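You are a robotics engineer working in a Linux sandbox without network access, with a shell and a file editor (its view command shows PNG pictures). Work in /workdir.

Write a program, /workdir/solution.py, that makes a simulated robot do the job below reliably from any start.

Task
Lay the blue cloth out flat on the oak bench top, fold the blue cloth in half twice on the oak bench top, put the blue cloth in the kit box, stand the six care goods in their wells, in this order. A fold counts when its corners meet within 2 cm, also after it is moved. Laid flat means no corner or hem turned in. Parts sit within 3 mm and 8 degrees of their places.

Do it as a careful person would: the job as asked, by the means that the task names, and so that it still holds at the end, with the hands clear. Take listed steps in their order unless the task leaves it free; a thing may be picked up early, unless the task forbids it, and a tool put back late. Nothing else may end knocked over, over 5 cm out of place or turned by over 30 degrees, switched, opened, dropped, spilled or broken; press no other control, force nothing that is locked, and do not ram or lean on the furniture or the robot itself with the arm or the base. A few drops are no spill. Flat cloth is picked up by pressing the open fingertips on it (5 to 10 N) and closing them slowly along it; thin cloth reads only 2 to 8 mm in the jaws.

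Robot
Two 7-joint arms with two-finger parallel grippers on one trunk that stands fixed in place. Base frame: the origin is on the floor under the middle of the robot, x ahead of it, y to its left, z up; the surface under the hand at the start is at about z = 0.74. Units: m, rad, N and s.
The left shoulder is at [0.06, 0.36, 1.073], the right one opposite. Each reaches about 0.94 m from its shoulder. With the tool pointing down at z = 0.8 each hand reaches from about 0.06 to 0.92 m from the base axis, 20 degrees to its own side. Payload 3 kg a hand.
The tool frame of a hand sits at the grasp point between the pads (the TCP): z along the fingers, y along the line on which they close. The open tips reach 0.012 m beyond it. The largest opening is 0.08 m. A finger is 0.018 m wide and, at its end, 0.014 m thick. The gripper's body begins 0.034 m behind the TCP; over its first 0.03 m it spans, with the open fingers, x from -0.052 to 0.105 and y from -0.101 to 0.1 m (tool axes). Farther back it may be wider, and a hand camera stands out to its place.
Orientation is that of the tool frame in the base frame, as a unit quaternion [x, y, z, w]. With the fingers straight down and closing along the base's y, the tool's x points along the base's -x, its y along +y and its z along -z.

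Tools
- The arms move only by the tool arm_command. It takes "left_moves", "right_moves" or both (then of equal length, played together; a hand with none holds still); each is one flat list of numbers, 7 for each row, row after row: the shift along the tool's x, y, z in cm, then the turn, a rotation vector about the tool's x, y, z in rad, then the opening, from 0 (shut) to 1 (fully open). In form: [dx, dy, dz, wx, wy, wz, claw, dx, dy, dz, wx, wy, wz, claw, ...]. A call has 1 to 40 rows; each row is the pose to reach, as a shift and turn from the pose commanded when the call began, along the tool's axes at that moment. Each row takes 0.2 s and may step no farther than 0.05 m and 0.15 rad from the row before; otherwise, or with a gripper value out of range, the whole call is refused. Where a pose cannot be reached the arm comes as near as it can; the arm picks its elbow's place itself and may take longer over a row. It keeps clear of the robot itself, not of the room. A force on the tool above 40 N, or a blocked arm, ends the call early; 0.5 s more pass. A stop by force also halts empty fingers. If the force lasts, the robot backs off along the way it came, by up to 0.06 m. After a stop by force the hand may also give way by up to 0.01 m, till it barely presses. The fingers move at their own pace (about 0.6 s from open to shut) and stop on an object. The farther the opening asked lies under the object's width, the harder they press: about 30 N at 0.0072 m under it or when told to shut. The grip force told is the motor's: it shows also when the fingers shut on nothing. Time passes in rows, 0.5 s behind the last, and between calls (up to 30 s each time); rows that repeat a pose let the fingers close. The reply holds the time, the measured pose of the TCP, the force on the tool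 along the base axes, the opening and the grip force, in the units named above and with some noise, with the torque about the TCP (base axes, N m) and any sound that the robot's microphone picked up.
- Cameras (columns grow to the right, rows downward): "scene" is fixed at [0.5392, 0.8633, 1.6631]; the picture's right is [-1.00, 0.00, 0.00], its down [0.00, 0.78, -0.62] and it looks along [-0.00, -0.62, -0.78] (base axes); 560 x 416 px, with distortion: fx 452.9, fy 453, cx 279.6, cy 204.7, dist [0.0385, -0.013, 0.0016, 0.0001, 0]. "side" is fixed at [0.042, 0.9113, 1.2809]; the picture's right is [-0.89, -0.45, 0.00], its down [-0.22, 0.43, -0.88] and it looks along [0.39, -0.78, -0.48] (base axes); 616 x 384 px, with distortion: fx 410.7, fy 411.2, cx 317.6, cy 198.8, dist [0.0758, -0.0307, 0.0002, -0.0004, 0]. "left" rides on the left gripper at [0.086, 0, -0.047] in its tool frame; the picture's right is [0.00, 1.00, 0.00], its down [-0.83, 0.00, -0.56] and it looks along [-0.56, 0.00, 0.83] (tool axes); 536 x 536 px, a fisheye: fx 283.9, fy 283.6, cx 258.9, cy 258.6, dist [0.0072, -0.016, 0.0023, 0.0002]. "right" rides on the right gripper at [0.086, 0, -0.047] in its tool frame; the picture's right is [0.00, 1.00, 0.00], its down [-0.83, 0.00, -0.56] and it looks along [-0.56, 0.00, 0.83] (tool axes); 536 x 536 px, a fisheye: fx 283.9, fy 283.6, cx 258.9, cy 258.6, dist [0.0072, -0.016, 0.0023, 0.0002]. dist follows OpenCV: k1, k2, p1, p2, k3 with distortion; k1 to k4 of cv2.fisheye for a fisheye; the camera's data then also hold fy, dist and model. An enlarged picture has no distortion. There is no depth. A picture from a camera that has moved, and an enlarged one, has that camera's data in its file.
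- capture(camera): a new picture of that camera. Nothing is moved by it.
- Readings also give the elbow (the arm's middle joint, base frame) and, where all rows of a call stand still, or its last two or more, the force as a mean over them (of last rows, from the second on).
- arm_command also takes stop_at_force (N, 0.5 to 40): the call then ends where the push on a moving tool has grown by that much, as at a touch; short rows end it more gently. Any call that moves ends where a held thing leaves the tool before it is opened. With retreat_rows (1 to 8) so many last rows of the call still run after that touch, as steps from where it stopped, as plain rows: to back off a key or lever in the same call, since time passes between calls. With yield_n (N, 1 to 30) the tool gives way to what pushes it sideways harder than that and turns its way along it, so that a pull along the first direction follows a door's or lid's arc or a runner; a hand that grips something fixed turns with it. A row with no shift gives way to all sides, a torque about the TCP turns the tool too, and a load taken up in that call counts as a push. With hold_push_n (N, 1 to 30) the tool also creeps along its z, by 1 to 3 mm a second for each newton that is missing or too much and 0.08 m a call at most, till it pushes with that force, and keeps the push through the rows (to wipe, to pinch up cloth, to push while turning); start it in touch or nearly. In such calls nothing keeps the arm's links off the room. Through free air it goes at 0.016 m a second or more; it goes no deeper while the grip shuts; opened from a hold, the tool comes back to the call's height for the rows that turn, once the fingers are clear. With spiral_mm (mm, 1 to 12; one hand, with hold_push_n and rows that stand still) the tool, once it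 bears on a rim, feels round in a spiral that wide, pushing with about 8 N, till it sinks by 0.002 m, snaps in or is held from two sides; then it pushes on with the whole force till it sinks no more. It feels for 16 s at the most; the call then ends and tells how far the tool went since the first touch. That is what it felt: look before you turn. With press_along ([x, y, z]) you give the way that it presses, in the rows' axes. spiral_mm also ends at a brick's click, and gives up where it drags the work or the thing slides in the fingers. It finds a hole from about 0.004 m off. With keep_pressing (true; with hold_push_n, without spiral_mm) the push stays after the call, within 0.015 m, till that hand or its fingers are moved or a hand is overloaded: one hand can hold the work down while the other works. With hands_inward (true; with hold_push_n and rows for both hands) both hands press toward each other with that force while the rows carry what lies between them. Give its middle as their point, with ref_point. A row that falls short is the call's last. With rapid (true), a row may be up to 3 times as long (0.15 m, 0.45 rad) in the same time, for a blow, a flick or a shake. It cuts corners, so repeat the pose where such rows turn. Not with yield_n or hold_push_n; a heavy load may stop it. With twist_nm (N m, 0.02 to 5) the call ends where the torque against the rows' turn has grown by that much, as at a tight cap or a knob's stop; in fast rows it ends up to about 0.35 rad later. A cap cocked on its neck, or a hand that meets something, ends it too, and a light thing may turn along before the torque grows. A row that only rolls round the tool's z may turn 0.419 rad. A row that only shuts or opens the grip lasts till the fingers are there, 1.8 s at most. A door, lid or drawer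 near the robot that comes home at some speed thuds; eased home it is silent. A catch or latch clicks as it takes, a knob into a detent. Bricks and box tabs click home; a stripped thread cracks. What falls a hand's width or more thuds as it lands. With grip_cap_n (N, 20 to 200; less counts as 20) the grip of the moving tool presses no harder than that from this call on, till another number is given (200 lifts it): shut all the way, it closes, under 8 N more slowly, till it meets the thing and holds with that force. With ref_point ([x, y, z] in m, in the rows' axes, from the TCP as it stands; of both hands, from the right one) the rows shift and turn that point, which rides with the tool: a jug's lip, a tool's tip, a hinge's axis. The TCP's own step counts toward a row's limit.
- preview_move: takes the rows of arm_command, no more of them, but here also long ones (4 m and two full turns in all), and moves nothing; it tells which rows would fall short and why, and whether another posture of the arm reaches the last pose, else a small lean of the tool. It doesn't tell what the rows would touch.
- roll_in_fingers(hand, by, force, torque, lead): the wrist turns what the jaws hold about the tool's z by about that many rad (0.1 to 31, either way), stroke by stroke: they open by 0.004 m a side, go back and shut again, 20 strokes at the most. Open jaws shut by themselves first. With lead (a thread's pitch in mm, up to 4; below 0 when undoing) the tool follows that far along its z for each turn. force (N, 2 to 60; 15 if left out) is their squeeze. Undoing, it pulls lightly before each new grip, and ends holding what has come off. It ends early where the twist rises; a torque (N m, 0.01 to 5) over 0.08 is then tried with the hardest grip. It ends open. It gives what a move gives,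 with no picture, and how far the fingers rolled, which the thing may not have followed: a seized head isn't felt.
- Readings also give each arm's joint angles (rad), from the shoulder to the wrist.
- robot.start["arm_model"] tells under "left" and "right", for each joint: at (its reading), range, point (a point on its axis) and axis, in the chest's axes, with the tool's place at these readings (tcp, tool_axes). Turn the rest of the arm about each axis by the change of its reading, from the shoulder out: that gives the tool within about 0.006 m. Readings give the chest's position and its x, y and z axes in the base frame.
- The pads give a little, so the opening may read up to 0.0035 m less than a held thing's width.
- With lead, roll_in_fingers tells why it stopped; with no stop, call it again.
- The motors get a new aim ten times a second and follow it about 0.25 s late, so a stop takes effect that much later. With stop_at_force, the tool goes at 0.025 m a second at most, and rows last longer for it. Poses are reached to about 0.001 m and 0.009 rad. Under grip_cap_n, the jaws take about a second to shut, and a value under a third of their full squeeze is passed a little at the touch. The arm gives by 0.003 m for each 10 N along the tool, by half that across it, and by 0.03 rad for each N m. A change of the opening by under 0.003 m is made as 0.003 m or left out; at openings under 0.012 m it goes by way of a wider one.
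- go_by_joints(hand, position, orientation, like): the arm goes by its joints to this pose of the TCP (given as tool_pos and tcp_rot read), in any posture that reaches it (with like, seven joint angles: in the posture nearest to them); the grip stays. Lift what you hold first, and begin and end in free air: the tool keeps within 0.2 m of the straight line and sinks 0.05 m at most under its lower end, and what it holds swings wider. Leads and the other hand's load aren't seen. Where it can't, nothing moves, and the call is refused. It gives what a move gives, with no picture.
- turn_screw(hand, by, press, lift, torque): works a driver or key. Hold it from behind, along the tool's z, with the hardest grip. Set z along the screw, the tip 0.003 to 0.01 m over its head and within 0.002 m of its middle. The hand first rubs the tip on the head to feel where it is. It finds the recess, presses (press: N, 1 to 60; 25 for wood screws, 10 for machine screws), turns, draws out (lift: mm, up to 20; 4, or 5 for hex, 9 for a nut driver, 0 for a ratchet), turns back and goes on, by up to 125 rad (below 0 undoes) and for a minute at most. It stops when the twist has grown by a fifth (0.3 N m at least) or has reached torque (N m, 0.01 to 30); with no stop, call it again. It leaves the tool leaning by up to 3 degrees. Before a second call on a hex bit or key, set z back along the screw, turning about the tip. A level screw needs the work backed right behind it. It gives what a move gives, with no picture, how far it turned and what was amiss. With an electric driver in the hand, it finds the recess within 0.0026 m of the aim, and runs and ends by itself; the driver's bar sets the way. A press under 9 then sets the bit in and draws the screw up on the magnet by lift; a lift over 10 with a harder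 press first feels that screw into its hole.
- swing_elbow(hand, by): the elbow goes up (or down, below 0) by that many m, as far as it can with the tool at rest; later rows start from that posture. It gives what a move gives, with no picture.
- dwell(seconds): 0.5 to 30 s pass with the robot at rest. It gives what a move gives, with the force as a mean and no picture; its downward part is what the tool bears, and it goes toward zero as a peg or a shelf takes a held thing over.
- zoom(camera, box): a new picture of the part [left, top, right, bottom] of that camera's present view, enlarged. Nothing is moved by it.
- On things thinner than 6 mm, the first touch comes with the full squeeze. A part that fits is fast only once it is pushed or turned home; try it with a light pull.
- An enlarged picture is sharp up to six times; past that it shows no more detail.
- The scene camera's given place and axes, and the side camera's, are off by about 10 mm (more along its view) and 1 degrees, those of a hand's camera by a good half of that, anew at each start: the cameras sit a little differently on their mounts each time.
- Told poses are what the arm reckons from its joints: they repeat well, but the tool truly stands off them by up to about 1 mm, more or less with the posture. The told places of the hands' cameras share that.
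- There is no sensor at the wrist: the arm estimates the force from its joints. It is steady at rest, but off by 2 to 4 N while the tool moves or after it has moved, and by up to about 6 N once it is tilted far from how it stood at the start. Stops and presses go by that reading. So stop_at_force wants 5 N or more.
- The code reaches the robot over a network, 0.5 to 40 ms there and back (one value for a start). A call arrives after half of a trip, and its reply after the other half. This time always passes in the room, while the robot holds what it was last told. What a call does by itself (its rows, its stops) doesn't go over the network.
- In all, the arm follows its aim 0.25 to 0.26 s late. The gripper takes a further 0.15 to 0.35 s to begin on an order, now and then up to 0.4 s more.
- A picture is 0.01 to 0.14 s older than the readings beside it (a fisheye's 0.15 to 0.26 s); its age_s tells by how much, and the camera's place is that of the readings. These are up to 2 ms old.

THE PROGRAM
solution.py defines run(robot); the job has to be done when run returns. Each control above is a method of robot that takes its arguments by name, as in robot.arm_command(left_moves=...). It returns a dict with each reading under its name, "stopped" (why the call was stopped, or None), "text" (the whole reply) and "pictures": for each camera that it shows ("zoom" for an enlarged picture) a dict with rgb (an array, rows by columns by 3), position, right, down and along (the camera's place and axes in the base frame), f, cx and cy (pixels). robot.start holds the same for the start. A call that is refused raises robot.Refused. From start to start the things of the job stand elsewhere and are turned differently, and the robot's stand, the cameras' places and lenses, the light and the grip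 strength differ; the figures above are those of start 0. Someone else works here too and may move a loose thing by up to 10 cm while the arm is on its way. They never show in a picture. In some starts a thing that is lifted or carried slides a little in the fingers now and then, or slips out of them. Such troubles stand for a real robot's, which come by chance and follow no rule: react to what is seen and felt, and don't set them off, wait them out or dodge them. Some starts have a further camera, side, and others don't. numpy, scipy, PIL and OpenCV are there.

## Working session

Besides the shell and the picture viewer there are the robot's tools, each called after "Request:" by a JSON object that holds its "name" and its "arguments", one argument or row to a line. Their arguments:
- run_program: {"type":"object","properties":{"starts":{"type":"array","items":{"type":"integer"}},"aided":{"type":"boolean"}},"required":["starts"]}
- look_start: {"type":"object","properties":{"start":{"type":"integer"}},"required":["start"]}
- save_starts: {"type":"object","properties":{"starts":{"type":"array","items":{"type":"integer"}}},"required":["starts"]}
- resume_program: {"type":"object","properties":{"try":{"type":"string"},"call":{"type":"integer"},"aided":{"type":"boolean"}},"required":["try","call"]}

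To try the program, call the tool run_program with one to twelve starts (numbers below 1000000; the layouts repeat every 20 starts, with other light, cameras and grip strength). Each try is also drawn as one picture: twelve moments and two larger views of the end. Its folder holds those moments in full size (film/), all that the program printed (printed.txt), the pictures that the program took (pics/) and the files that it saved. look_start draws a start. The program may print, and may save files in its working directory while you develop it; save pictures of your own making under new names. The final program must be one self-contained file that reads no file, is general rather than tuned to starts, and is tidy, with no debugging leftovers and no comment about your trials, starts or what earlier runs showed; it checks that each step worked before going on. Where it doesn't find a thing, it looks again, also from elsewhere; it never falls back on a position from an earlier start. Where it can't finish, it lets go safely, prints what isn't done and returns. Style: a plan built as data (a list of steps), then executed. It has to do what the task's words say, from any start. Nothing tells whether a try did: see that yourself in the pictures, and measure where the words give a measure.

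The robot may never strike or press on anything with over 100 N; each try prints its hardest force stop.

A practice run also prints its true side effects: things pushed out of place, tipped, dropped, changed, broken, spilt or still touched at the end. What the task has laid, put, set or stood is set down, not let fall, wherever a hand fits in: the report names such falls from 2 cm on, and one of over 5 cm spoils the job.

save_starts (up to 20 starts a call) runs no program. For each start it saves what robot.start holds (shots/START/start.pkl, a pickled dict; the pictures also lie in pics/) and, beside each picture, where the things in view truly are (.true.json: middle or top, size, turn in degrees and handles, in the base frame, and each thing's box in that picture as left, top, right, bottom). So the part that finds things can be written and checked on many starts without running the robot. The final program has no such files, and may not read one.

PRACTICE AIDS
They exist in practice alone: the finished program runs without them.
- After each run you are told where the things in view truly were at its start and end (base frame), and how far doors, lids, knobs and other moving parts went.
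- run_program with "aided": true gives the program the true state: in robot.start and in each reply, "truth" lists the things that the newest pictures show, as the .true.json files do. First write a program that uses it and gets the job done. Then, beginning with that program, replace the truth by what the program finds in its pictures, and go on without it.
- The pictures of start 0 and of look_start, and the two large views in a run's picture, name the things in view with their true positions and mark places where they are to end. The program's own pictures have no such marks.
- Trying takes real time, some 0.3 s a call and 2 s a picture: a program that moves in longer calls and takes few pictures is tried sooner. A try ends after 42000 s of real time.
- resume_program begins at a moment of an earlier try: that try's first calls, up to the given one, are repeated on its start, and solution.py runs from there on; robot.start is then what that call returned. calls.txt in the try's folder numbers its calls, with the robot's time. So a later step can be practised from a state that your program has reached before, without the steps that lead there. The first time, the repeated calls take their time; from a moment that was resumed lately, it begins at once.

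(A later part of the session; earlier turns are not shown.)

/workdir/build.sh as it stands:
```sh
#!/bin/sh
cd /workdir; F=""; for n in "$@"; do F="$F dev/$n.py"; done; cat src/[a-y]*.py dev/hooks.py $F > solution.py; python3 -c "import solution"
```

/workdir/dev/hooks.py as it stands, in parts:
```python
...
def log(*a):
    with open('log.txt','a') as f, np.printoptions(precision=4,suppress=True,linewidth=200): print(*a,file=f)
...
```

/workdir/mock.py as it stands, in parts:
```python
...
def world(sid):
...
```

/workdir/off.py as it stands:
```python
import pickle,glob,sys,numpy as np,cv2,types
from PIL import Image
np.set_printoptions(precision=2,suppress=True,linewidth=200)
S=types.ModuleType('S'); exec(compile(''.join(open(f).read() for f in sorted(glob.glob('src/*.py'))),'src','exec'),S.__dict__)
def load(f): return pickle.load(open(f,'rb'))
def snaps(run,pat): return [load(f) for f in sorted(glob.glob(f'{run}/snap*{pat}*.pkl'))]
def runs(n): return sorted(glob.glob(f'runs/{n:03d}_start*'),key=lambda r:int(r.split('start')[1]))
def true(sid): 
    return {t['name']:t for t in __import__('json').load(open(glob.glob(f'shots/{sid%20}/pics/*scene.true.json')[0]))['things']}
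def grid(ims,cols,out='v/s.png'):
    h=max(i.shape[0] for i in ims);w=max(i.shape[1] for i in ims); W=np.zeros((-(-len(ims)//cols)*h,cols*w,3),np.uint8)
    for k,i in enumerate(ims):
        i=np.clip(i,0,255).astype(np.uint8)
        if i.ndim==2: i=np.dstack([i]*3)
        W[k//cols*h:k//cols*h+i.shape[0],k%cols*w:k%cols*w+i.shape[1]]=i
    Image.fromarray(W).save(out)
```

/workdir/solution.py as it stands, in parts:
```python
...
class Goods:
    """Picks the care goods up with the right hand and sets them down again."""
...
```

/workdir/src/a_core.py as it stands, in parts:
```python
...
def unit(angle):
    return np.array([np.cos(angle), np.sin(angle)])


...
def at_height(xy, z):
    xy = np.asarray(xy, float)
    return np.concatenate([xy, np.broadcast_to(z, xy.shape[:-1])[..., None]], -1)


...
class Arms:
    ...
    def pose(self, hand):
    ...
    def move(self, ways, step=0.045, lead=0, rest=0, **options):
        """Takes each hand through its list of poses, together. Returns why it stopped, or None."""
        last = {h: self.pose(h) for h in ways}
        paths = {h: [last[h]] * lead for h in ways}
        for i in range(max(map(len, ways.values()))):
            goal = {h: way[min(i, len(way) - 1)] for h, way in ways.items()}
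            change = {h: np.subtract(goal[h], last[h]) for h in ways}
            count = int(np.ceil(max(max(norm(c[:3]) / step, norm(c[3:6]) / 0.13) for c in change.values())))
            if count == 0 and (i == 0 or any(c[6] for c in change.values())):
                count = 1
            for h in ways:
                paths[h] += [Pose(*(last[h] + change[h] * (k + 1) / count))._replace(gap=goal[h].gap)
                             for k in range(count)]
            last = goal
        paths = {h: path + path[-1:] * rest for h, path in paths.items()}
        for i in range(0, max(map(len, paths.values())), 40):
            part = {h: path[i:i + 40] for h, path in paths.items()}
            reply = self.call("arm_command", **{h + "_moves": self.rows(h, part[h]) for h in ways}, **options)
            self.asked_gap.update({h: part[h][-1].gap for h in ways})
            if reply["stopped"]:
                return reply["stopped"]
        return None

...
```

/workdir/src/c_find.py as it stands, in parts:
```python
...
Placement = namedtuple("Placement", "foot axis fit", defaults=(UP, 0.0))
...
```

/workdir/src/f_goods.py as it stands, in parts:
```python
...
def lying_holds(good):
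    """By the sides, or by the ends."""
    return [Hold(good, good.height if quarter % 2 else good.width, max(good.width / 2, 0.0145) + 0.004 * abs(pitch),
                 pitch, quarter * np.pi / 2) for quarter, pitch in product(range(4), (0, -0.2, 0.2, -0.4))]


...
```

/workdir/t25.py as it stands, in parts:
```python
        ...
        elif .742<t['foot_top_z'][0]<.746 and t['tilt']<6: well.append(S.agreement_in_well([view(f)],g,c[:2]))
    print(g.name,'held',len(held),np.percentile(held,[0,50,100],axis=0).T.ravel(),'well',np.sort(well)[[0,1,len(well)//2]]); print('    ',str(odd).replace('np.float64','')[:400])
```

Request:
{"name": "run_program", "arguments": {
  "starts": [48,49,50,51,52,53,54,55,56,57,58,59],
  "aided": true
}}

```text
start 48: the program crashed; ended at 0 s after 0 calls; force stops 0; side effects: none; picture: runs/038_start48/film.png
truly, at the start (base frame, m): blue cloth middle [0.451, 0.435, 0.758], its own corners [[0.351, 0.44, 0.751], [0.434, 0.422, 0.741], [0.473, 0.364, 0.755], [0.446, 0.542, 0.741]], 29% lying open; oak bench top top [0.54, 0.06, 0.74], turned -90.0 degrees; kit box top [0.45, -0.118, 0.744], turned -90.0 degrees; teal wash bottle middle [0.269, 0.069, 0.775], turned 47.0 degrees; yellow wax stick middle [0.306, -0.005, 0.768], turned -146.0 degrees; pink polish jar middle [0.29, -0.191, 0.761], turned 88.0 degrees; red dusting brush middle [0.396, -0.369, 0.768], turned 3.0 degrees; green silk reel middle [0.315, -0.313, 0.763], turned 177.0 degrees; purple pearl vial middle [0.255, -0.276, 0.765], turned 146.0 degrees; navy kit box middle [0.45, -0.17, 0.753], turned -90.0 degrees; purple seed bead jar middle [0.825, 0.38, 0.782], turned -81.0 degrees
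truly, at the end (base frame, m): blue cloth middle [0.451, 0.435, 0.758], its own corners [[0.351, 0.44, 0.751], [0.434, 0.422, 0.741], [0.473, 0.364, 0.755], [0.446, 0.542, 0.741]], 29% lying open; oak bench top top [0.54, 0.06, 0.74], turned -90.0 degrees; kit box top [0.45, -0.118, 0.744], turned -90.0 degrees; teal wash bottle middle [0.269, 0.069, 0.775], turned 47.0 degrees; yellow wax stick middle [0.306, -0.005, 0.768], turned -146.0 degrees; pink polish jar middle [0.29, -0.191, 0.761], turned 88.0 degrees; red dusting brush middle [0.396, -0.369, 0.768], turned 3.0 degrees; green silk reel middle [0.315, -0.313, 0.763], turned 177.0 degrees; purple pearl vial middle [0.255, -0.276, 0.765], turned 146.0 degrees; navy kit box middle [0.45, -0.17, 0.753], turned -90.0 degrees; purple seed bead jar middle [0.825, 0.38, 0.782], turned -81.0 degrees
Traceback (most recent call last):
  File "solution.py", line 1737, in run
    V.update(variant())
    ^
NameError: name 'V' is not defined

start 49: the program crashed; ended at 0 s after 0 calls; force stops 0; side effects: none; picture: runs/038_start49/film.png
truly, at the start (base frame, m): blue cloth middle [0.584, 0.232, 0.756], its own corners [[0.508, 0.314, 0.753], [0.561, 0.233, 0.741], [0.592, 0.089, 0.741], [0.651, 0.296, 0.741]], 31% lying open; oak bench top top [0.64, -0.09, 0.74], turned -90.0 degrees; kit box top [0.55, -0.268, 0.744], turned -90.0 degrees; teal wash bottle middle [0.352, -0.225, 0.775], turned 7.0 degrees; yellow wax stick middle [0.411, -0.225, 0.768], turned 156.0 degrees; pink polish jar middle [0.434, -0.123, 0.761], turned 100.0 degrees; red dusting brush middle [0.387, -0.48, 0.768], turned -18.0 degrees; green silk reel middle [0.317, -0.292, 0.763], turned 80.0 degrees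; purple pearl vial middle [0.385, -0.341, 0.765], turned 173.0 degrees; navy kit box middle [0.55, -0.32, 0.753], turned -90.0 degrees; purple seed bead jar middle [0.925, 0.23, 0.782], turned -81.0 degrees; green seed bead jar middle [0.935, 0.32, 0.782], turned -90.0 degrees; orange seed bead jar middle [0.92, 0.41, 0.782], turned -99.0 degrees
truly, at the end (base frame, m): blue cloth middle [0.584, 0.232, 0.756], its own corners [[0.508, 0.314, 0.753], [0.561, 0.233, 0.741], [0.592, 0.089, 0.741], [0.651, 0.296, 0.741]], 31% lying open; oak bench top top [0.64, -0.09, 0.74], turned -90.0 degrees; kit box top [0.55, -0.268, 0.744], turned -90.0 degrees; teal wash bottle middle [0.352, -0.225, 0.775], turned 7.0 degrees; yellow wax stick middle [0.411, -0.225, 0.768], turned 156.0 degrees; pink polish jar middle [0.434, -0.123, 0.761], turned 100.0 degrees; red dusting brush middle [0.387, -0.48, 0.768], turned -18.0 degrees; green silk reel middle [0.317, -0.292, 0.763], turned 80.0 degrees; purple pearl vial middle [0.385, -0.341, 0.765], turned 173.0 degrees; navy kit box middle [0.55, -0.32, 0.753], turned -90.0 degrees; purple seed bead jar middle [0.925, 0.23, 0.782], turned -81.0 degrees; green seed bead jar middle [0.935, 0.32, 0.782], turned -90.0 degrees; orange seed bead jar middle [0.92, 0.41, 0.782], turned -99.0 degrees
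Traceback (most recent call last):
  File "solution.py", line 1737, in run
    V.update(variant())
    ^
NameError: name 'V' is not defined

start 50: the program crashed; ended at 0 s after 0 calls; force stops 0; side effects: none; picture: runs/038_start50/film.png
truly, at the start (base frame, m): blue cloth middle [0.641, 0.133, 0.757], its own corners [[0.541, 0.146, 0.747], [0.625, 0.119, 0.741], [0.672, 0.08, 0.757], [0.672, 0.227, 0.741]], 29% lying open; oak bench top top [0.74, -0.14, 0.74], turned -90.0 degrees; kit box top [0.65, -0.318, 0.744], turned -90.0 degrees; teal wash bottle middle [0.438, -0.357, 0.775], turned -147.0 degrees; yellow wax stick middle [0.558, -0.622, 0.768], turned -147.0 degrees; pink polish jar middle [0.459, -0.272, 0.761], turned 156.0 degrees; red dusting brush middle [0.603, -0.543, 0.768], turned -23.0 degrees; green silk reel middle [0.499, -0.128, 0.763], turned 114.0 degrees; purple pearl vial middle [0.517, -0.513, 0.765], turned -130.0 degrees; navy kit box middle [0.65, -0.37, 0.753], turned -90.0 degrees; purple seed bead jar middle [1.025, 0.18, 0.782], turned -81.0 degrees
truly, at the end (base frame, m): blue cloth middle [0.641, 0.133, 0.757], its own corners [[0.541, 0.146, 0.747], [0.625, 0.119, 0.741], [0.672, 0.08, 0.757], [0.672, 0.227, 0.741]], 29% lying open; oak bench top top [0.74, -0.14, 0.74], turned -90.0 degrees; kit box top [0.65, -0.318, 0.744], turned -90.0 degrees; teal wash bottle middle [0.438, -0.357, 0.775], turned -147.0 degrees; yellow wax stick middle [0.558, -0.622, 0.768], turned -147.0 degrees; pink polish jar middle [0.459, -0.272, 0.761], turned 156.0 degrees; red dusting brush middle [0.603, -0.543, 0.768], turned -23.0 degrees; green silk reel middle [0.499, -0.128, 0.763], turned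 114.0 degrees; purple pearl vial middle [0.517, -0.513, 0.765], turned -130.0 degrees; navy kit box middle [0.65, -0.37, 0.753], turned -90.0 degrees; purple seed bead jar middle [1.025, 0.18, 0.782], turned -81.0 degrees
Traceback (most recent call last):
  File "solution.py", line 1737, in run
    V.update(variant())
    ^
NameError: name 'V' is not defined

start 51: the program crashed; ended at 0 s after 0 calls; force stops 0; side effects: none; picture: runs/038_start51/film.png
truly, at the start (base frame, m): blue cloth middle [0.533, 0.17, 0.757], its own corners [[0.439, 0.212, 0.746], [0.51, 0.169, 0.742], [0.549, 0.03, 0.742], [0.609, 0.223, 0.741]], 31% lying open; oak bench top top [0.64, -0.14, 0.74], turned -90.0 degrees; kit box top [0.55, -0.318, 0.744], turned -90.0 degrees; teal wash bottle middle [0.34, -0.265, 0.775], turned -128.0 degrees; yellow wax stick middle [0.327, -0.552, 0.768], turned -123.0 degrees; pink polish jar middle [0.409, -0.449, 0.761], turned 142.0 degrees; red dusting brush middle [0.374, -0.387, 0.768], turned -31.0 degrees; green silk reel middle [0.375, -0.648, 0.763], turned -165.0 degrees; purple pearl vial middle [0.455, -0.073, 0.765], turned -166.0 degrees; navy kit box middle [0.55, -0.37, 0.753], turned -90.0 degrees; purple seed bead jar middle [0.925, 0.18, 0.782], turned -81.0 degrees
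truly, at the end (base frame, m): blue cloth middle [0.533, 0.17, 0.757], its own corners [[0.439, 0.212, 0.746], [0.51, 0.169, 0.742], [0.549, 0.03, 0.742], [0.609, 0.223, 0.741]], 31% lying open; oak bench top top [0.64, -0.14, 0.74], turned -90.0 degrees; kit box top [0.55, -0.318, 0.744], turned -90.0 degrees; teal wash bottle middle [0.34, -0.265, 0.775], turned -128.0 degrees; yellow wax stick middle [0.327, -0.552, 0.768], turned -123.0 degrees; pink polish jar middle [0.409, -0.449, 0.761], turned 142.0 degrees; red dusting brush middle [0.374, -0.387, 0.768], turned -31.0 degrees; green silk reel middle [0.375, -0.648, 0.763], turned -165.0 degrees; purple pearl vial middle [0.455, -0.073, 0.765], turned -166.0 degrees; navy kit box middle [0.55, -0.37, 0.753], turned -90.0 degrees; purple seed bead jar middle [0.925, 0.18, 0.782], turned -81.0 degrees
Traceback (most recent call last):
  File "solution.py", line 1737, in run
    V.update(variant())
    ^
NameError: name 'V' is not defined

start 52: the program crashed; ended at 0 s after 0 calls; force stops 0; side effects: none; picture: runs/038_start52/film.png
truly, at the start (base frame, m): blue cloth middle [0.696, 0.382, 0.759], its own corners [[0.611, 0.443, 0.751], [0.672, 0.391, 0.741], [0.667, 0.324, 0.753], [0.773, 0.479, 0.741]], 32% lying open; oak bench top top [0.79, 0.01, 0.74], turned -90.0 degrees; kit box top [0.7, -0.168, 0.744], turned -90.0 degrees; teal wash bottle middle [0.643, 0.089, 0.775], turned 47.0 degrees; yellow wax stick middle [0.518, -0.219, 0.768], turned 27.0 degrees; pink polish jar middle [0.568, -0.428, 0.761], turned 144.0 degrees; red dusting brush middle [0.514, -0.387, 0.768], turned 4.0 degrees; green silk reel middle [0.552, -0.097, 0.763], turned 155.0 degrees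; purple pearl vial middle [0.482, -0.304, 0.765], turned -70.0 degrees; navy kit box middle [0.7, -0.22, 0.753], turned -90.0 degrees
truly, at the end (base frame, m): blue cloth middle [0.696, 0.382, 0.759], its own corners [[0.611, 0.443, 0.751], [0.672, 0.391, 0.741], [0.667, 0.324, 0.753], [0.773, 0.479, 0.741]], 32% lying open; oak bench top top [0.79, 0.01, 0.74], turned -90.0 degrees; kit box top [0.7, -0.168, 0.744], turned -90.0 degrees; teal wash bottle middle [0.643, 0.089, 0.775], turned 47.0 degrees; yellow wax stick middle [0.518, -0.219, 0.768], turned 27.0 degrees; pink polish jar middle [0.568, -0.428, 0.761], turned 144.0 degrees; red dusting brush middle [0.514, -0.387, 0.768], turned 4.0 degrees; green silk reel middle [0.552, -0.097, 0.763], turned 155.0 degrees; purple pearl vial middle [0.482, -0.304, 0.765], turned -70.0 degrees; navy kit box middle [0.7, -0.22, 0.753], turned -90.0 degrees
Traceback (most recent call last):
  File "solution.py", line 1737, in run
    V.update(variant())
    ^
NameError: name 'V' is not defined

start 53: the program crashed; ended at 0 s after 0 calls; force stops 0; side effects: none; picture: runs/038_start53/film.png
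truly, at the start (base frame, m): blue cloth middle [0.685, 0.319, 0.758], its own corners [[0.607, 0.379, 0.76], [0.66, 0.32, 0.741], [0.645, 0.234, 0.742], [0.757, 0.397, 0.742]], 29% lying open; oak bench top top [0.79, -0.04, 0.74], turned -90.0 degrees; kit box top [0.7, -0.218, 0.744], turned -90.0 degrees; teal wash bottle middle [0.535, -0.465, 0.775], turned 65.0 degrees; yellow wax stick middle [0.46, -0.355, 0.768], turned 57.0 degrees; pink polish jar middle [0.53, -0.217, 0.761], turned 150.0 degrees; red dusting brush middle [0.492, -0.404, 0.768], turned -17.0 degrees; green silk reel middle [0.546, -0.378, 0.763], turned -158.0 degrees; purple pearl vial middle [0.55, -0.116, 0.765], turned -31.0 degrees; navy kit box middle [0.7, -0.27, 0.753], turned -90.0 degrees
truly, at the end (base frame, m): blue cloth middle [0.685, 0.319, 0.758], its own corners [[0.607, 0.379, 0.76], [0.66, 0.32, 0.741], [0.645, 0.234, 0.742], [0.757, 0.397, 0.742]], 29% lying open; oak bench top top [0.79, -0.04, 0.74], turned -90.0 degrees; kit box top [0.7, -0.218, 0.744], turned -90.0 degrees; teal wash bottle middle [0.535, -0.465, 0.775], turned 65.0 degrees; yellow wax stick middle [0.46, -0.355, 0.768], turned 57.0 degrees; pink polish jar middle [0.53, -0.217, 0.761], turned 150.0 degrees; red dusting brush middle [0.492, -0.404, 0.768], turned -17.0 degrees; green silk reel middle [0.546, -0.378, 0.763], turned -158.0 degrees; purple pearl vial middle [0.55, -0.116, 0.765], turned -31.0 degrees; navy kit box middle [0.7, -0.27, 0.753], turned -90.0 degrees
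Traceback (most recent call last):
  File "solution.py", line 1737, in run
    V.update(variant())
    ^
NameError: name 'V' is not defined

start 54: the program crashed; ended at 0 s after 0 calls; force stops 0; side effects: none; picture: runs/038_start54/film.png
truly, at the start (base frame, m): blue cloth middle [0.588, 0.299, 0.759], its own corners [[0.49, 0.338, 0.746], [0.573, 0.29, 0.741], [0.641, 0.175, 0.773], [0.635, 0.4, 0.741]], 31% lying open; oak bench top top [0.69, -0.09, 0.74], turned -90.0 degrees; kit box top [0.6, -0.268, 0.744], turned -90.0 degrees; teal wash bottle middle [0.427, -0.377, 0.775], turned -166.0 degrees; yellow wax stick middle [0.442, -0.305, 0.768], turned 26.0 degrees; pink polish jar middle [0.447, -0.185, 0.761], turned -3.0 degrees; red dusting brush middle [0.449, -0.51, 0.768], turned 3.0 degrees; green silk reel middle [0.375, -0.416, 0.763], turned 30.0 degrees; purple pearl vial middle [0.505, -0.043, 0.765], turned 12.0 degrees; navy kit box middle [0.6, -0.32, 0.753], turned -90.0 degrees
truly, at the end (base frame, m): blue cloth middle [0.588, 0.299, 0.759], its own corners [[0.49, 0.338, 0.746], [0.573, 0.29, 0.741], [0.641, 0.175, 0.773], [0.635, 0.4, 0.741]], 31% lying open; oak bench top top [0.69, -0.09, 0.74], turned -90.0 degrees; kit box top [0.6, -0.268, 0.744], turned -90.0 degrees; teal wash bottle middle [0.427, -0.377, 0.775], turned -166.0 degrees; yellow wax stick middle [0.442, -0.305, 0.768], turned 26.0 degrees; pink polish jar middle [0.447, -0.185, 0.761], turned -3.0 degrees; red dusting brush middle [0.449, -0.51, 0.768], turned 3.0 degrees; green silk reel middle [0.375, -0.416, 0.763], turned 30.0 degrees; purple pearl vial middle [0.505, -0.043, 0.765], turned 12.0 degrees; navy kit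 box middle [0.6, -0.32, 0.753], turned -90.0 degrees
Traceback (most recent call last):
  File "solution.py", line 1737, in run
    V.update(variant())
    ^
NameError: name 'V' is not defined

start 55: the program crashed; ended at 0 s after 0 calls; force stops 0; side effects: none; picture: runs/038_start55/film.png
truly, at the start (base frame, m): blue cloth middle [0.677, 0.316, 0.76], its own corners [[0.601, 0.383, 0.754], [0.661, 0.314, 0.742], [0.638, 0.249, 0.754], [0.753, 0.364, 0.741]], 25% lying open; oak bench top top [0.79, -0.04, 0.74], turned -90.0 degrees; kit box top [0.7, -0.218, 0.744], turned -90.0 degrees; teal wash bottle middle [0.629, -0.538, 0.775], turned 134.0 degrees; yellow wax stick middle [0.567, -0.274, 0.768], turned 174.0 degrees; pink polish jar middle [0.503, -0.189, 0.761], turned -16.0 degrees; red dusting brush middle [0.473, -0.366, 0.768], turned 14.0 degrees; green silk reel middle [0.614, -0.08, 0.763], turned 30.0 degrees; purple pearl vial middle [0.569, -0.451, 0.765], turned 172.0 degrees; navy kit box middle [0.7, -0.27, 0.753], turned -90.0 degrees
truly, at the end (base frame, m): blue cloth middle [0.677, 0.316, 0.76], its own corners [[0.601, 0.383, 0.754], [0.661, 0.314, 0.742], [0.638, 0.249, 0.754], [0.753, 0.364, 0.741]], 25% lying open; oak bench top top [0.79, -0.04, 0.74], turned -90.0 degrees; kit box top [0.7, -0.218, 0.744], turned -90.0 degrees; teal wash bottle middle [0.629, -0.538, 0.775], turned 134.0 degrees; yellow wax stick middle [0.567, -0.274, 0.768], turned 174.0 degrees; pink polish jar middle [0.503, -0.189, 0.761], turned -16.0 degrees; red dusting brush middle [0.473, -0.366, 0.768], turned 14.0 degrees; green silk reel middle [0.614, -0.08, 0.763], turned 30.0 degrees; purple pearl vial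 middle [0.569, -0.451, 0.765], turned 172.0 degrees; navy kit box middle [0.7, -0.27, 0.753], turned -90.0 degrees
Traceback (most recent call last):
  File "solution.py", line 1737, in run
    V.update(variant())
    ^
NameError: name 'V' is not defined

start 56: the program crashed; ended at 0 s after 0 calls; force stops 0; side effects: none; picture: runs/038_start56/film.png
truly, at the start (base frame, m): blue cloth middle [0.58, 0.122, 0.759], its own corners [[0.49, 0.161, 0.746], [0.555, 0.113, 0.741], [0.558, 0.06, 0.741], [0.643, 0.226, 0.742]], 28% lying open; oak bench top top [0.64, -0.19, 0.74], turned -90.0 degrees; kit box top [0.55, -0.368, 0.744], turned -90.0 degrees; teal wash bottle middle [0.397, -0.269, 0.775], turned -92.0 degrees; yellow wax stick middle [0.33, -0.369, 0.768], turned 71.0 degrees; pink polish jar middle [0.39, -0.493, 0.761], turned 126.0 degrees; red dusting brush middle [0.488, -0.602, 0.768], turned -29.0 degrees; green silk reel middle [0.382, -0.63, 0.763], turned -2.0 degrees; purple pearl vial middle [0.423, -0.76, 0.765], turned -21.0 degrees; navy kit box middle [0.55, -0.42, 0.753], turned -90.0 degrees
truly, at the end (base frame, m): blue cloth middle [0.58, 0.122, 0.759], its own corners [[0.49, 0.161, 0.746], [0.555, 0.113, 0.741], [0.558, 0.06, 0.741], [0.643, 0.226, 0.742]], 28% lying open; oak bench top top [0.64, -0.19, 0.74], turned -90.0 degrees; kit box top [0.55, -0.368, 0.744], turned -90.0 degrees; teal wash bottle middle [0.397, -0.269, 0.775], turned -92.0 degrees; yellow wax stick middle [0.33, -0.369, 0.768], turned 71.0 degrees; pink polish jar middle [0.39, -0.493, 0.761], turned 126.0 degrees; red dusting brush middle [0.488, -0.602, 0.768], turned -29.0 degrees; green silk reel middle [0.382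, -0.63, 0.763], turned -2.0 degrees; purple pearl vial middle [0.423, -0.76, 0.765], turned -21.0 degrees; navy kit box middle [0.55, -0.42, 0.753], turned -90.0 degrees
Traceback (most recent call last):
  File "solution.py", line 1737, in run
    V.update(variant())
    ^
NameError: name 'V' is not defined

start 57: the program crashed; ended at 0 s after 0 calls; force stops 0; side effects: none; picture: runs/038_start57/film.png
truly, at the start (base frame, m): blue cloth middle [0.541, 0.432, 0.757], its own corners [[0.441, 0.451, 0.766], [0.514, 0.42, 0.742], [0.547, 0.33, 0.755], [0.595, 0.526, 0.741]], 27% lying open; oak bench top top [0.64, 0.06, 0.74], turned -90.0 degrees; kit box top [0.55, -0.118, 0.744], turned -90.0 degrees; teal wash bottle middle [0.382, -0.184, 0.775], turned -36.0 degrees; yellow wax stick middle [0.518, -0.381, 0.768], turned 64.0 degrees; pink polish jar middle [0.429, 0.099, 0.761], turned 82.0 degrees; red dusting brush middle [0.475, -0.379, 0.768], turned -8.0 degrees; green silk reel middle [0.386, -0.44, 0.763], turned -28.0 degrees; purple pearl vial middle [0.439, -0.375, 0.765], turned 109.0 degrees; navy kit box middle [0.55, -0.17, 0.753], turned -90.0 degrees
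truly, at the end (base frame, m): blue cloth middle [0.541, 0.432, 0.757], its own corners [[0.441, 0.451, 0.766], [0.514, 0.42, 0.742], [0.547, 0.33, 0.755], [0.595, 0.526, 0.741]], 27% lying open; oak bench top top [0.64, 0.06, 0.74], turned -90.0 degrees; kit box top [0.55, -0.118, 0.744], turned -90.0 degrees; teal wash bottle middle [0.382, -0.184, 0.775], turned -36.0 degrees; yellow wax stick middle [0.518, -0.381, 0.768], turned 64.0 degrees; pink polish jar middle [0.429, 0.099, 0.761], turned 82.0 degrees; red dusting brush middle [0.475, -0.379, 0.768], turned -8.0 degrees; green silk reel middle [0.386, -0.44, 0.763], turned -28.0 degrees; purple pearl vial middle [0.439, -0.375, 0.765], turned 109.0 degrees; navy kit box middle [0.55, -0.17, 0.753], turned -90.0 degrees
Traceback (most recent call last):
  File "solution.py", line 1737, in run
    V.update(variant())
    ^
NameError: name 'V' is not defined

start 58: the program crashed; ended at 0 s after 0 calls; force stops 0; side effects: none; picture: runs/038_start58/film.png
truly, at the start (base frame, m): blue cloth middle [0.644, 0.336, 0.758], its own corners [[0.549, 0.361, 0.762], [0.623, 0.332, 0.741], [0.617, 0.275, 0.755], [0.681, 0.449, 0.741]], 29% lying open; oak bench top top [0.69, 0.01, 0.74], turned -90.0 degrees; kit box top [0.6, -0.168, 0.744], turned -90.0 degrees; teal wash bottle middle [0.533, -0.497, 0.775], turned 136.0 degrees; yellow wax stick middle [0.396, -0.26, 0.768], turned -74.0 degrees; pink polish jar middle [0.565, -0.009, 0.761], turned -105.0 degrees; red dusting brush middle [0.408, -0.408, 0.768], turned -8.0 degrees; green silk reel middle [0.446, -0.416, 0.763], turned 88.0 degrees; purple pearl vial middle [0.474, -0.211, 0.765], turned 117.0 degrees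; navy kit box middle [0.6, -0.22, 0.753], turned -90.0 degrees
truly, at the end (base frame, m): blue cloth middle [0.644, 0.336, 0.758], its own corners [[0.549, 0.361, 0.762], [0.623, 0.332, 0.741], [0.617, 0.275, 0.755], [0.681, 0.449, 0.741]], 29% lying open; oak bench top top [0.69, 0.01, 0.74], turned -90.0 degrees; kit box top [0.6, -0.168, 0.744], turned -90.0 degrees; teal wash bottle middle [0.533, -0.497, 0.775], turned 136.0 degrees; yellow wax stick middle [0.396, -0.26, 0.768], turned -74.0 degrees; pink polish jar middle [0.565, -0.009, 0.761], turned -105.0 degrees; red dusting brush middle [0.408, -0.408, 0.768], turned -8.0 degrees; green silk reel middle [0.446, -0.416, 0.763], turned 88.0 degrees; purple pearl vial middle [0.474, -0.211, 0.765], turned 117.0 degrees; navy kit box middle [0.6, -0.22, 0.753], turned -90.0 degrees
Traceback (most recent call last):
  File "solution.py", line 1737, in run
    V.update(variant())
    ^
NameError: name 'V' is not defined

start 59: the program crashed; ended at 0 s after 0 calls; force stops 0; side effects: none; picture: runs/038_start59/film.png
truly, at the start (base frame, m): blue cloth middle [0.611, 0.202, 0.758], its own corners [[0.538, 0.257, 0.745], [0.604, 0.197, 0.741], [0.569, 0.162, 0.75], [0.68, 0.276, 0.741]], 25% lying open; oak bench top top [0.64, -0.09, 0.74], turned -90.0 degrees; kit box top [0.55, -0.268, 0.744], turned -90.0 degrees; teal wash bottle middle [0.343, -0.332, 0.775], turned 171.0 degrees; yellow wax stick middle [0.415, -0.397, 0.768], turned -124.0 degrees; pink polish jar middle [0.356, -0.255, 0.761], turned 15.0 degrees; red dusting brush middle [0.393, -0.468, 0.768], turned 23.0 degrees; green silk reel middle [0.34, -0.553, 0.763], turned 96.0 degrees; purple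 pearl vial middle [0.439, -0.517, 0.765], turned -50.0 degrees; navy kit box middle [0.55, -0.32, 0.753], turned -90.0 degrees
truly, at the end (base frame, m): blue cloth middle [0.611, 0.202, 0.758], its own corners [[0.538, 0.257, 0.745], [0.604, 0.197, 0.741], [0.569, 0.162, 0.75], [0.68, 0.276, 0.741]], 25% lying open; oak bench top top [0.64, -0.09, 0.74], turned -90.0 degrees; kit box top [0.55, -0.268, 0.744], turned -90.0 degrees; teal wash bottle middle [0.343, -0.332, 0.775], turned 171.0 degrees; yellow wax stick middle [0.415, -0.397, 0.768], turned -124.0 degrees; pink polish jar middle [0.356, -0.255, 0.761], turned 15.0 degrees; red dusting brush middle [0.393, -0.468, 0.768], turned 23.0 degrees; green silk reel middle [0.34, -0.553, 0.763], turned 96.0 degrees; purple pearl vial middle [0.439, -0.517, 0.765], turned -50.0 degrees; navy kit box middle [0.55, -0.32, 0.753], turned -90.0 degrees
Traceback (most recent call last):
  File "solution.py", line 1737, in run
    V.update(variant())
    ^
NameError: name 'V' is not defined
```

```bash
cd /workdir; sed -i '1i V={}' dev/full.py
cat > lint.py <<'EOF'
import dis,sys,types,builtins,importlib,re
m=importlib.import_module('solution'); src=open('solution.py').read()
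def walk(c):
    for i in dis.get_instructions(c):
        if i.opname=='LOAD_GLOBAL' and not hasattr(m,i.argval) and not hasattr(builtins,i.argval): print('undefined',i.argval,c.co_name)
    for k in c.co_consts:
        if isinstance(k,types.CodeType): walk(k)
walk(compile(src,'s','exec'))
for obj,cls in(('arms','Arms'),('room','Room'),('cloth','Cloth'),('shape','Shape'),('goods','Goods'),('view','View'),('folder','Folder')):
    body=src[src.index(f'class {cls}'):]; body=body[:re.search(r'\n\n\n',body).start()]
    for a in set(re.findall(rf'\b{obj}\.(\w+)',src))|set(re.findall(r'\bself\.(\w+)',body)):
        if not hasattr(getattr(m,cls),a) and not re.search(rf'self\.{a}\b[^\n]* = ',body) and a not in('items','values','update'): print('attr?',obj,a)
for n in re.findall(r'def (\w+)',src)+re.findall(r'^([A-Z_]+) =',src,re.M):
    if len(re.findall(rf'\b{n}\b',src))<2: print('unused',n)
EOF
sed -i 's/python3 -c "import solution"/python3 lint.py/' build.sh; ./build.sh res full; cat queue.txt | wc -l
```

```text
attr? room min
unused start_id
unused thing
unused rebuild
12
```

```bash
cd /workdir; cat > mock2.py <<'EOF'
from mock import *
import traceback
S.found=lambda *a:None; rng=np.random.default_rng(0)
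for sid in range(20):
    R,a,room=world(sid); T=true(sid); G=S.Goods(a,room); pos={g:S.Placement(S.at_height(T[g.name]['centre'][:2],.74),S.UP,.9) for g in S.GOODS}
    room.goods={g:p.foot[:2].copy() for g,p in pos.items()}
    order=sorted(S.GOODS,key=lambda g:g.width); W={g:room.bay+[(-.055,0,.055)[k%3],-.145+(-.025,.025)[k//3]] for k,g in enumerate(order)}; room.wells=W
    room.look_for_goods=lambda v,goods=None:[]; room.follow_box=lambda v,least=1:0.; S.Silhouette=lambda *a:None
    S.locate=lambda v,g,xy,f:pos[g]; S.fit_level=lambda s,p:p; S.fit_slide=lambda v,g,f:S.Placement(f,S.UP,.8)
    a.gap=lambda h:(G.hold.span if G.hold else .03) if a.asked_gap[h]==0 else a.asked_gap[h]
    cmd=R.arm_command
    def cmd2(**k): k.pop('stop_at_force',None); return cmd(**k)
    R.arm_command=cmd2; rel=G.release; n=[0]
    def release():
        p=a.pose('right'); h=G.hold; rel(); n[0]+=1
        if h.across is None: pos[h.good]=S.Placement(S.at_height(p[:2],.74),S.UP,.9)
        else: ax=S.at_height(S.unit(p.yaw+h.across),0); pos[h.good]=S.Placement(S.at_height(p[:2],.74+h.good.width/2)-ax*h.good.height/2,ax,.9)
    G.release=release; out=[]
    for f in (G.clear_away,G.stand_in_well):
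        for g in S.GOODS:
            R.tag=f.__name__[:3]+g.name[:3]
            if f==G.stand_in_well and rng.random()<.3: pos[g]=S.Placement(S.at_height(room.goods[g],.74+g.width/2),S.at_height(S.unit(rng.uniform(0,6.3)),0),.9); R.tag+='L'
            try: f(g)
            except S.Trouble as e: out.append((R.tag,str(e)))
    worst={}
    for t,h,p,wd in R.bad: worst[t,h]=(p,wd)
    print(sid,n[0],len(room.seated),out,worst,{k:round(v,3) for k,v in R.near.items() if v<.028},flush=True)
EOF
time python3 mock2.py 2>&1 | sed 's/np.float64//g' | cut -c1-420
```

```text
Traceback (most recent call last):
  File "/workdir/mock2.py", line 23, in <module>
    try: f(g)
         ~^^^
  File "src", line 1158, in stand_in_well
  File "src", line 975, in find
  File "src", line 865, in overview
  File "src", line 332, in look_from
  File "src", line 327, in travel
  File "src", line 307, in go
  File "src", line 299, in move
  File "src", line 248, in call
  File "/workdir/mock2.py", line 12, in cmd2
    def cmd2(**k): k.pop('stop_at_force',None); return cmd(**k)
                                                       ~~~^^^^^
  File "/workdir/mock.py", line 15, in arm_command
    d=np.diff(np.r_[np.zeros((1,7)),r[h]],axis=0); assert len(r[h])<=40 and S.norm(d[:,:3]).max()<=5 and S.norm(d[:,3:6]).max()<=.15,(d,)
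                                                          ^^^^^^^^^^^^^^^^^^^^^^^^^^^^^^^^^^^^^^^^^^^^^^^^^^^^^^^^^^^^^^^^^^^^^^^^^^
AssertionError: (array([[ 0.  ,  0.  ,  0.  ,  0.  ,  0.  ,  0.  ,  0.51],
       [ 0.2 ,  1.3 , -0.51, -0.  , -0.02,  0.12,  0.49],
       [ 0.2 ,  1.3 , -0.51, -0.  , -0.02,  0.12,  0.  ],
       [ 0.2 ,  1.3 , -0.51, -0.  , -0.02,  0.12,  0.  ],
       [ 0.2 ,  1.3 , -0.51, -0.01, -0.02,  0.12,  0.  ],
       [ 0.2 ,  1.3 , -0.51, -0.01, -0.01,  0.12,  0.  ],
       [ 0.2 ,  1.3 , -0.51, -0.01, -0.01,  0.12,  0.  ],
       [ 0.2 ,  1.3 , -0.51, -0.01, -0.01,  0.12,  0.  ],
       [ 0.2 ,  1.3 , -0.51, -0.01, -0.01,  0.12,  0.  ],
       [ 0.2 ,  1.3 , -0.51, -0.02, -0.01,  0.12,  0.  ],
       [ 0.2 ,  1.3 , -0.51, -0.02, -0.01,  0.12,  0.  ],
       [ 0.2 ,  1.3 , -0.51, -0.02, -0.01,  0.12,  0.  ],
       [ 0.2 ,  1.3 , -0.51, -0.02, -0.01,  0.12,  0.  ],
       [ 0.2 ,  1.3 , -0.51, -0.02, -0.01,  0.12,  0.  ],
       [ 0.2 ,  1.3 , -0.51, -0.03, -0.01,  0.12,  0.  ],
       [ 0.2 ,  1.3 , -0.51, -0.03, -0.  ,  0.12,  0.  ],
       [ 0.2 ,  1.3 , -0.51, -0.03, -0.  ,  0.12,  0.  ],
       [ 0.2 ,  1.3 , -0.51, -0.03,  0.  ,  0.12,  0.  ],
       [ 0.2 ,  1.3 , -0.51, -0.03,  0.  ,  0.12,  0.  ],
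       [ 0.2 ,  1.3 , -0.51, -0.04,  0.01,  0.12,  0.  ],
       [ 0.2 ,  1.3 , -0.51, -0.04,  0.01,  0.12,  0.  ],
       [ 0.2 ,  1.3 , -0.51, -0.04,  0.01,  0.12,  0.  ],
       [ 0.2 ,  1.3 , -0.51, -0.04,  0.02,  0.12,  0.  ],
       [ 0.2 ,  1.3 , -0.51, -0.04,  0.02,  0.12,  0.  ],
       [ 0.2 ,  1.3 , -0.51, -0.05,  0.02,  0.12,  0.  ],
       [ 0.2 ,  1.3 , -0.51, -0.05,  0.03,  0.11,  0.  ],
       [ 0.2 ,  1.3 , -0.51,  1.2 ,  0.07, -6.04,  0.  ],
       [ 0.  ,  0.  ,  0.  ,  0.  ,  0.  ,  0.  ,  0.  ]]),)
real	0m2.308s
user	0m2.419s
sys	0m0.079s
```

```bash
cd /workdir; grep -h REFUSED runs/03*/log.txt | cut -c1-150 | sort | uniq -c | sort -rn | head -5; python3 - <<'EOF'
import re,glob,numpy as np
big=0
for f in glob.glob('runs/037*/log.txt'):
    last={}
    for l in open(f):
        for h,v in re.findall(r' ([LR])=\[([^\]]*)\]',l):
            y=float(v.split(',')[3])
            if h in last and abs(y-last[h])>3.2 and 'go_by' not in l: big+=1
            last[h]=y
print(big)
EOF
sed -i 's/d=np.diff(np.r_\[np.zeros((1,7)),r\[h\]\],axis=0); assert len(r\[h\])<=40 and S.norm(d\[:,:3\]).max()<=5 and S.norm(d\[:,3:6\]).max()<=.15,(d,)/z=np.r_[np.zeros((1,7)),r[h]]; Q=Rot.from_rotvec(z[:,3:6]); assert len(r[h])<=40 and S.norm(np.diff(z[:,:3],axis=0)).max()<=5 and (Q[:-1].inv()*Q[1:]).magnitude().max()<=.15/' mock.py; time python3 mock2.py 2>&1 | sed 's/np.float64//g' | cut -c1-420
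```

```text
0
0 12 6 [] {} {}
1 14 6 [] {} {}
2 11 6 [] {('stapin', 'right'): ([0.3, -0.21, 0.88, 0.66], (0.219))} {}
3 7 6 [] {} {}
4 10 6 [] {} {}
5 7 6 [] {} {}
6 10 5 [('stapurL', 'no pose reaches the purple pearl vial')] {('stagre', 'right'): ([0.36, -0.29, 0.87, 0.52], (0.221))} {}
7 10 4 [('stapinL', 'there is no room round the pink polish jar'), ('stayelL', 'there is no room round the yellow wax stick')] {} {}
8 8 4 [('stagreL', 'no pose reaches the green silk reel'), ('stapurL', 'there is no room round the purple pearl vial')] {('stapin', 'right'): ([0.29, -0.19, 0.88, 0.72], (0.22))} {}
9 7 6 [] {} {}
10 7 6 [] {} {}
11 9 6 [] {} {}
12 12 6 [] {('stapin', 'right'): ([0.84, -0.27, 0.9, 0.19], (0.7))} {}
13 11 6 [] {} {}
14 10 5 [('stayelL', 'no pose reaches the yellow wax stick')] {} {}
15 10 6 [] {} {}
16 9 5 [('stapurL', 'there is no room round the purple pearl vial')] {} {}
17 9 6 [] {} {}
18 11 6 [] {} {}
19 9 5 [('stayelL', 'there is no room round the yellow wax stick')] {('statea', 'right'): ([0.34, -0.33, 0.87, 0.18], (0.218))} {}
real	0m53.524s
user	0m53.581s
sys	0m0.124s
```

```bash
cd /workdir; python3 - <<'EOF'
p='src/f_goods.py'; s=open(p).read()
s=s.replace("product(range(4), (0, -0.2, 0.2, -0.4))]","product(range(4), (0, -0.2, 0.2, -0.4, 0.35, -0.55, -0.7))]")
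open(p,'w').write(s)
p='src/a_core.py'; s=open(p).read()
a='''        for i in range(0, max(map(len, paths.values())), 40):
            part = {h: path[i:i + 40] for h, path in paths.items()}
'''
b='''        rows = 40 if all(np.ptp([p.yaw for p in path]) < 2.6 for path in paths.values()) else 20
        for i in range(0, max(map(len, paths.values())), rows):
            part = {h: path[i:i + rows] for h, path in paths.items()}
'''
assert a in s; open(p,'w').write(s.replace(a,b))
EOF
python3 mock2.py 2>&1 | sed 's/np.float64//g' | cut -c1-220 | grep -v '\[\] {} {}'; ./build.sh res full
```

```text
2 11 6 [] {('stapin', 'right'): ([0.3, -0.21, 0.88, 0.66], (0.219))} {}
6 10 5 [('stateaL', 'no pose reaches the teal wash bottle')] {('stagre', 'right'): ([0.36, -0.29, 0.87, 0.52], (0.221))} {}
8 8 4 [('stagreL', 'no pose reaches the green silk reel'), ('stapurL', 'no pose reaches the purple pearl vial')] {('stapin', 'right'): ([0.29, -0.19, 0.88, 0.72], (0.22))} {}
12 12 6 [] {('stapin', 'right'): ([0.84, -0.27, 0.9, 0.19], (0.7))} {}
14 10 5 [('stayelL', 'no pose reaches the yellow wax stick')] {} {}
16 9 5 [('stapurL', 'there is no room round the purple pearl vial')] {} {}
19 9 5 [('stayelL', 'there is no room round the yellow wax stick')] {('statea', 'right'): ([0.34, -0.33, 0.87, 0.18], (0.218))} {}
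attr? room min
unused start_id
unused thing
unused rebuild
```

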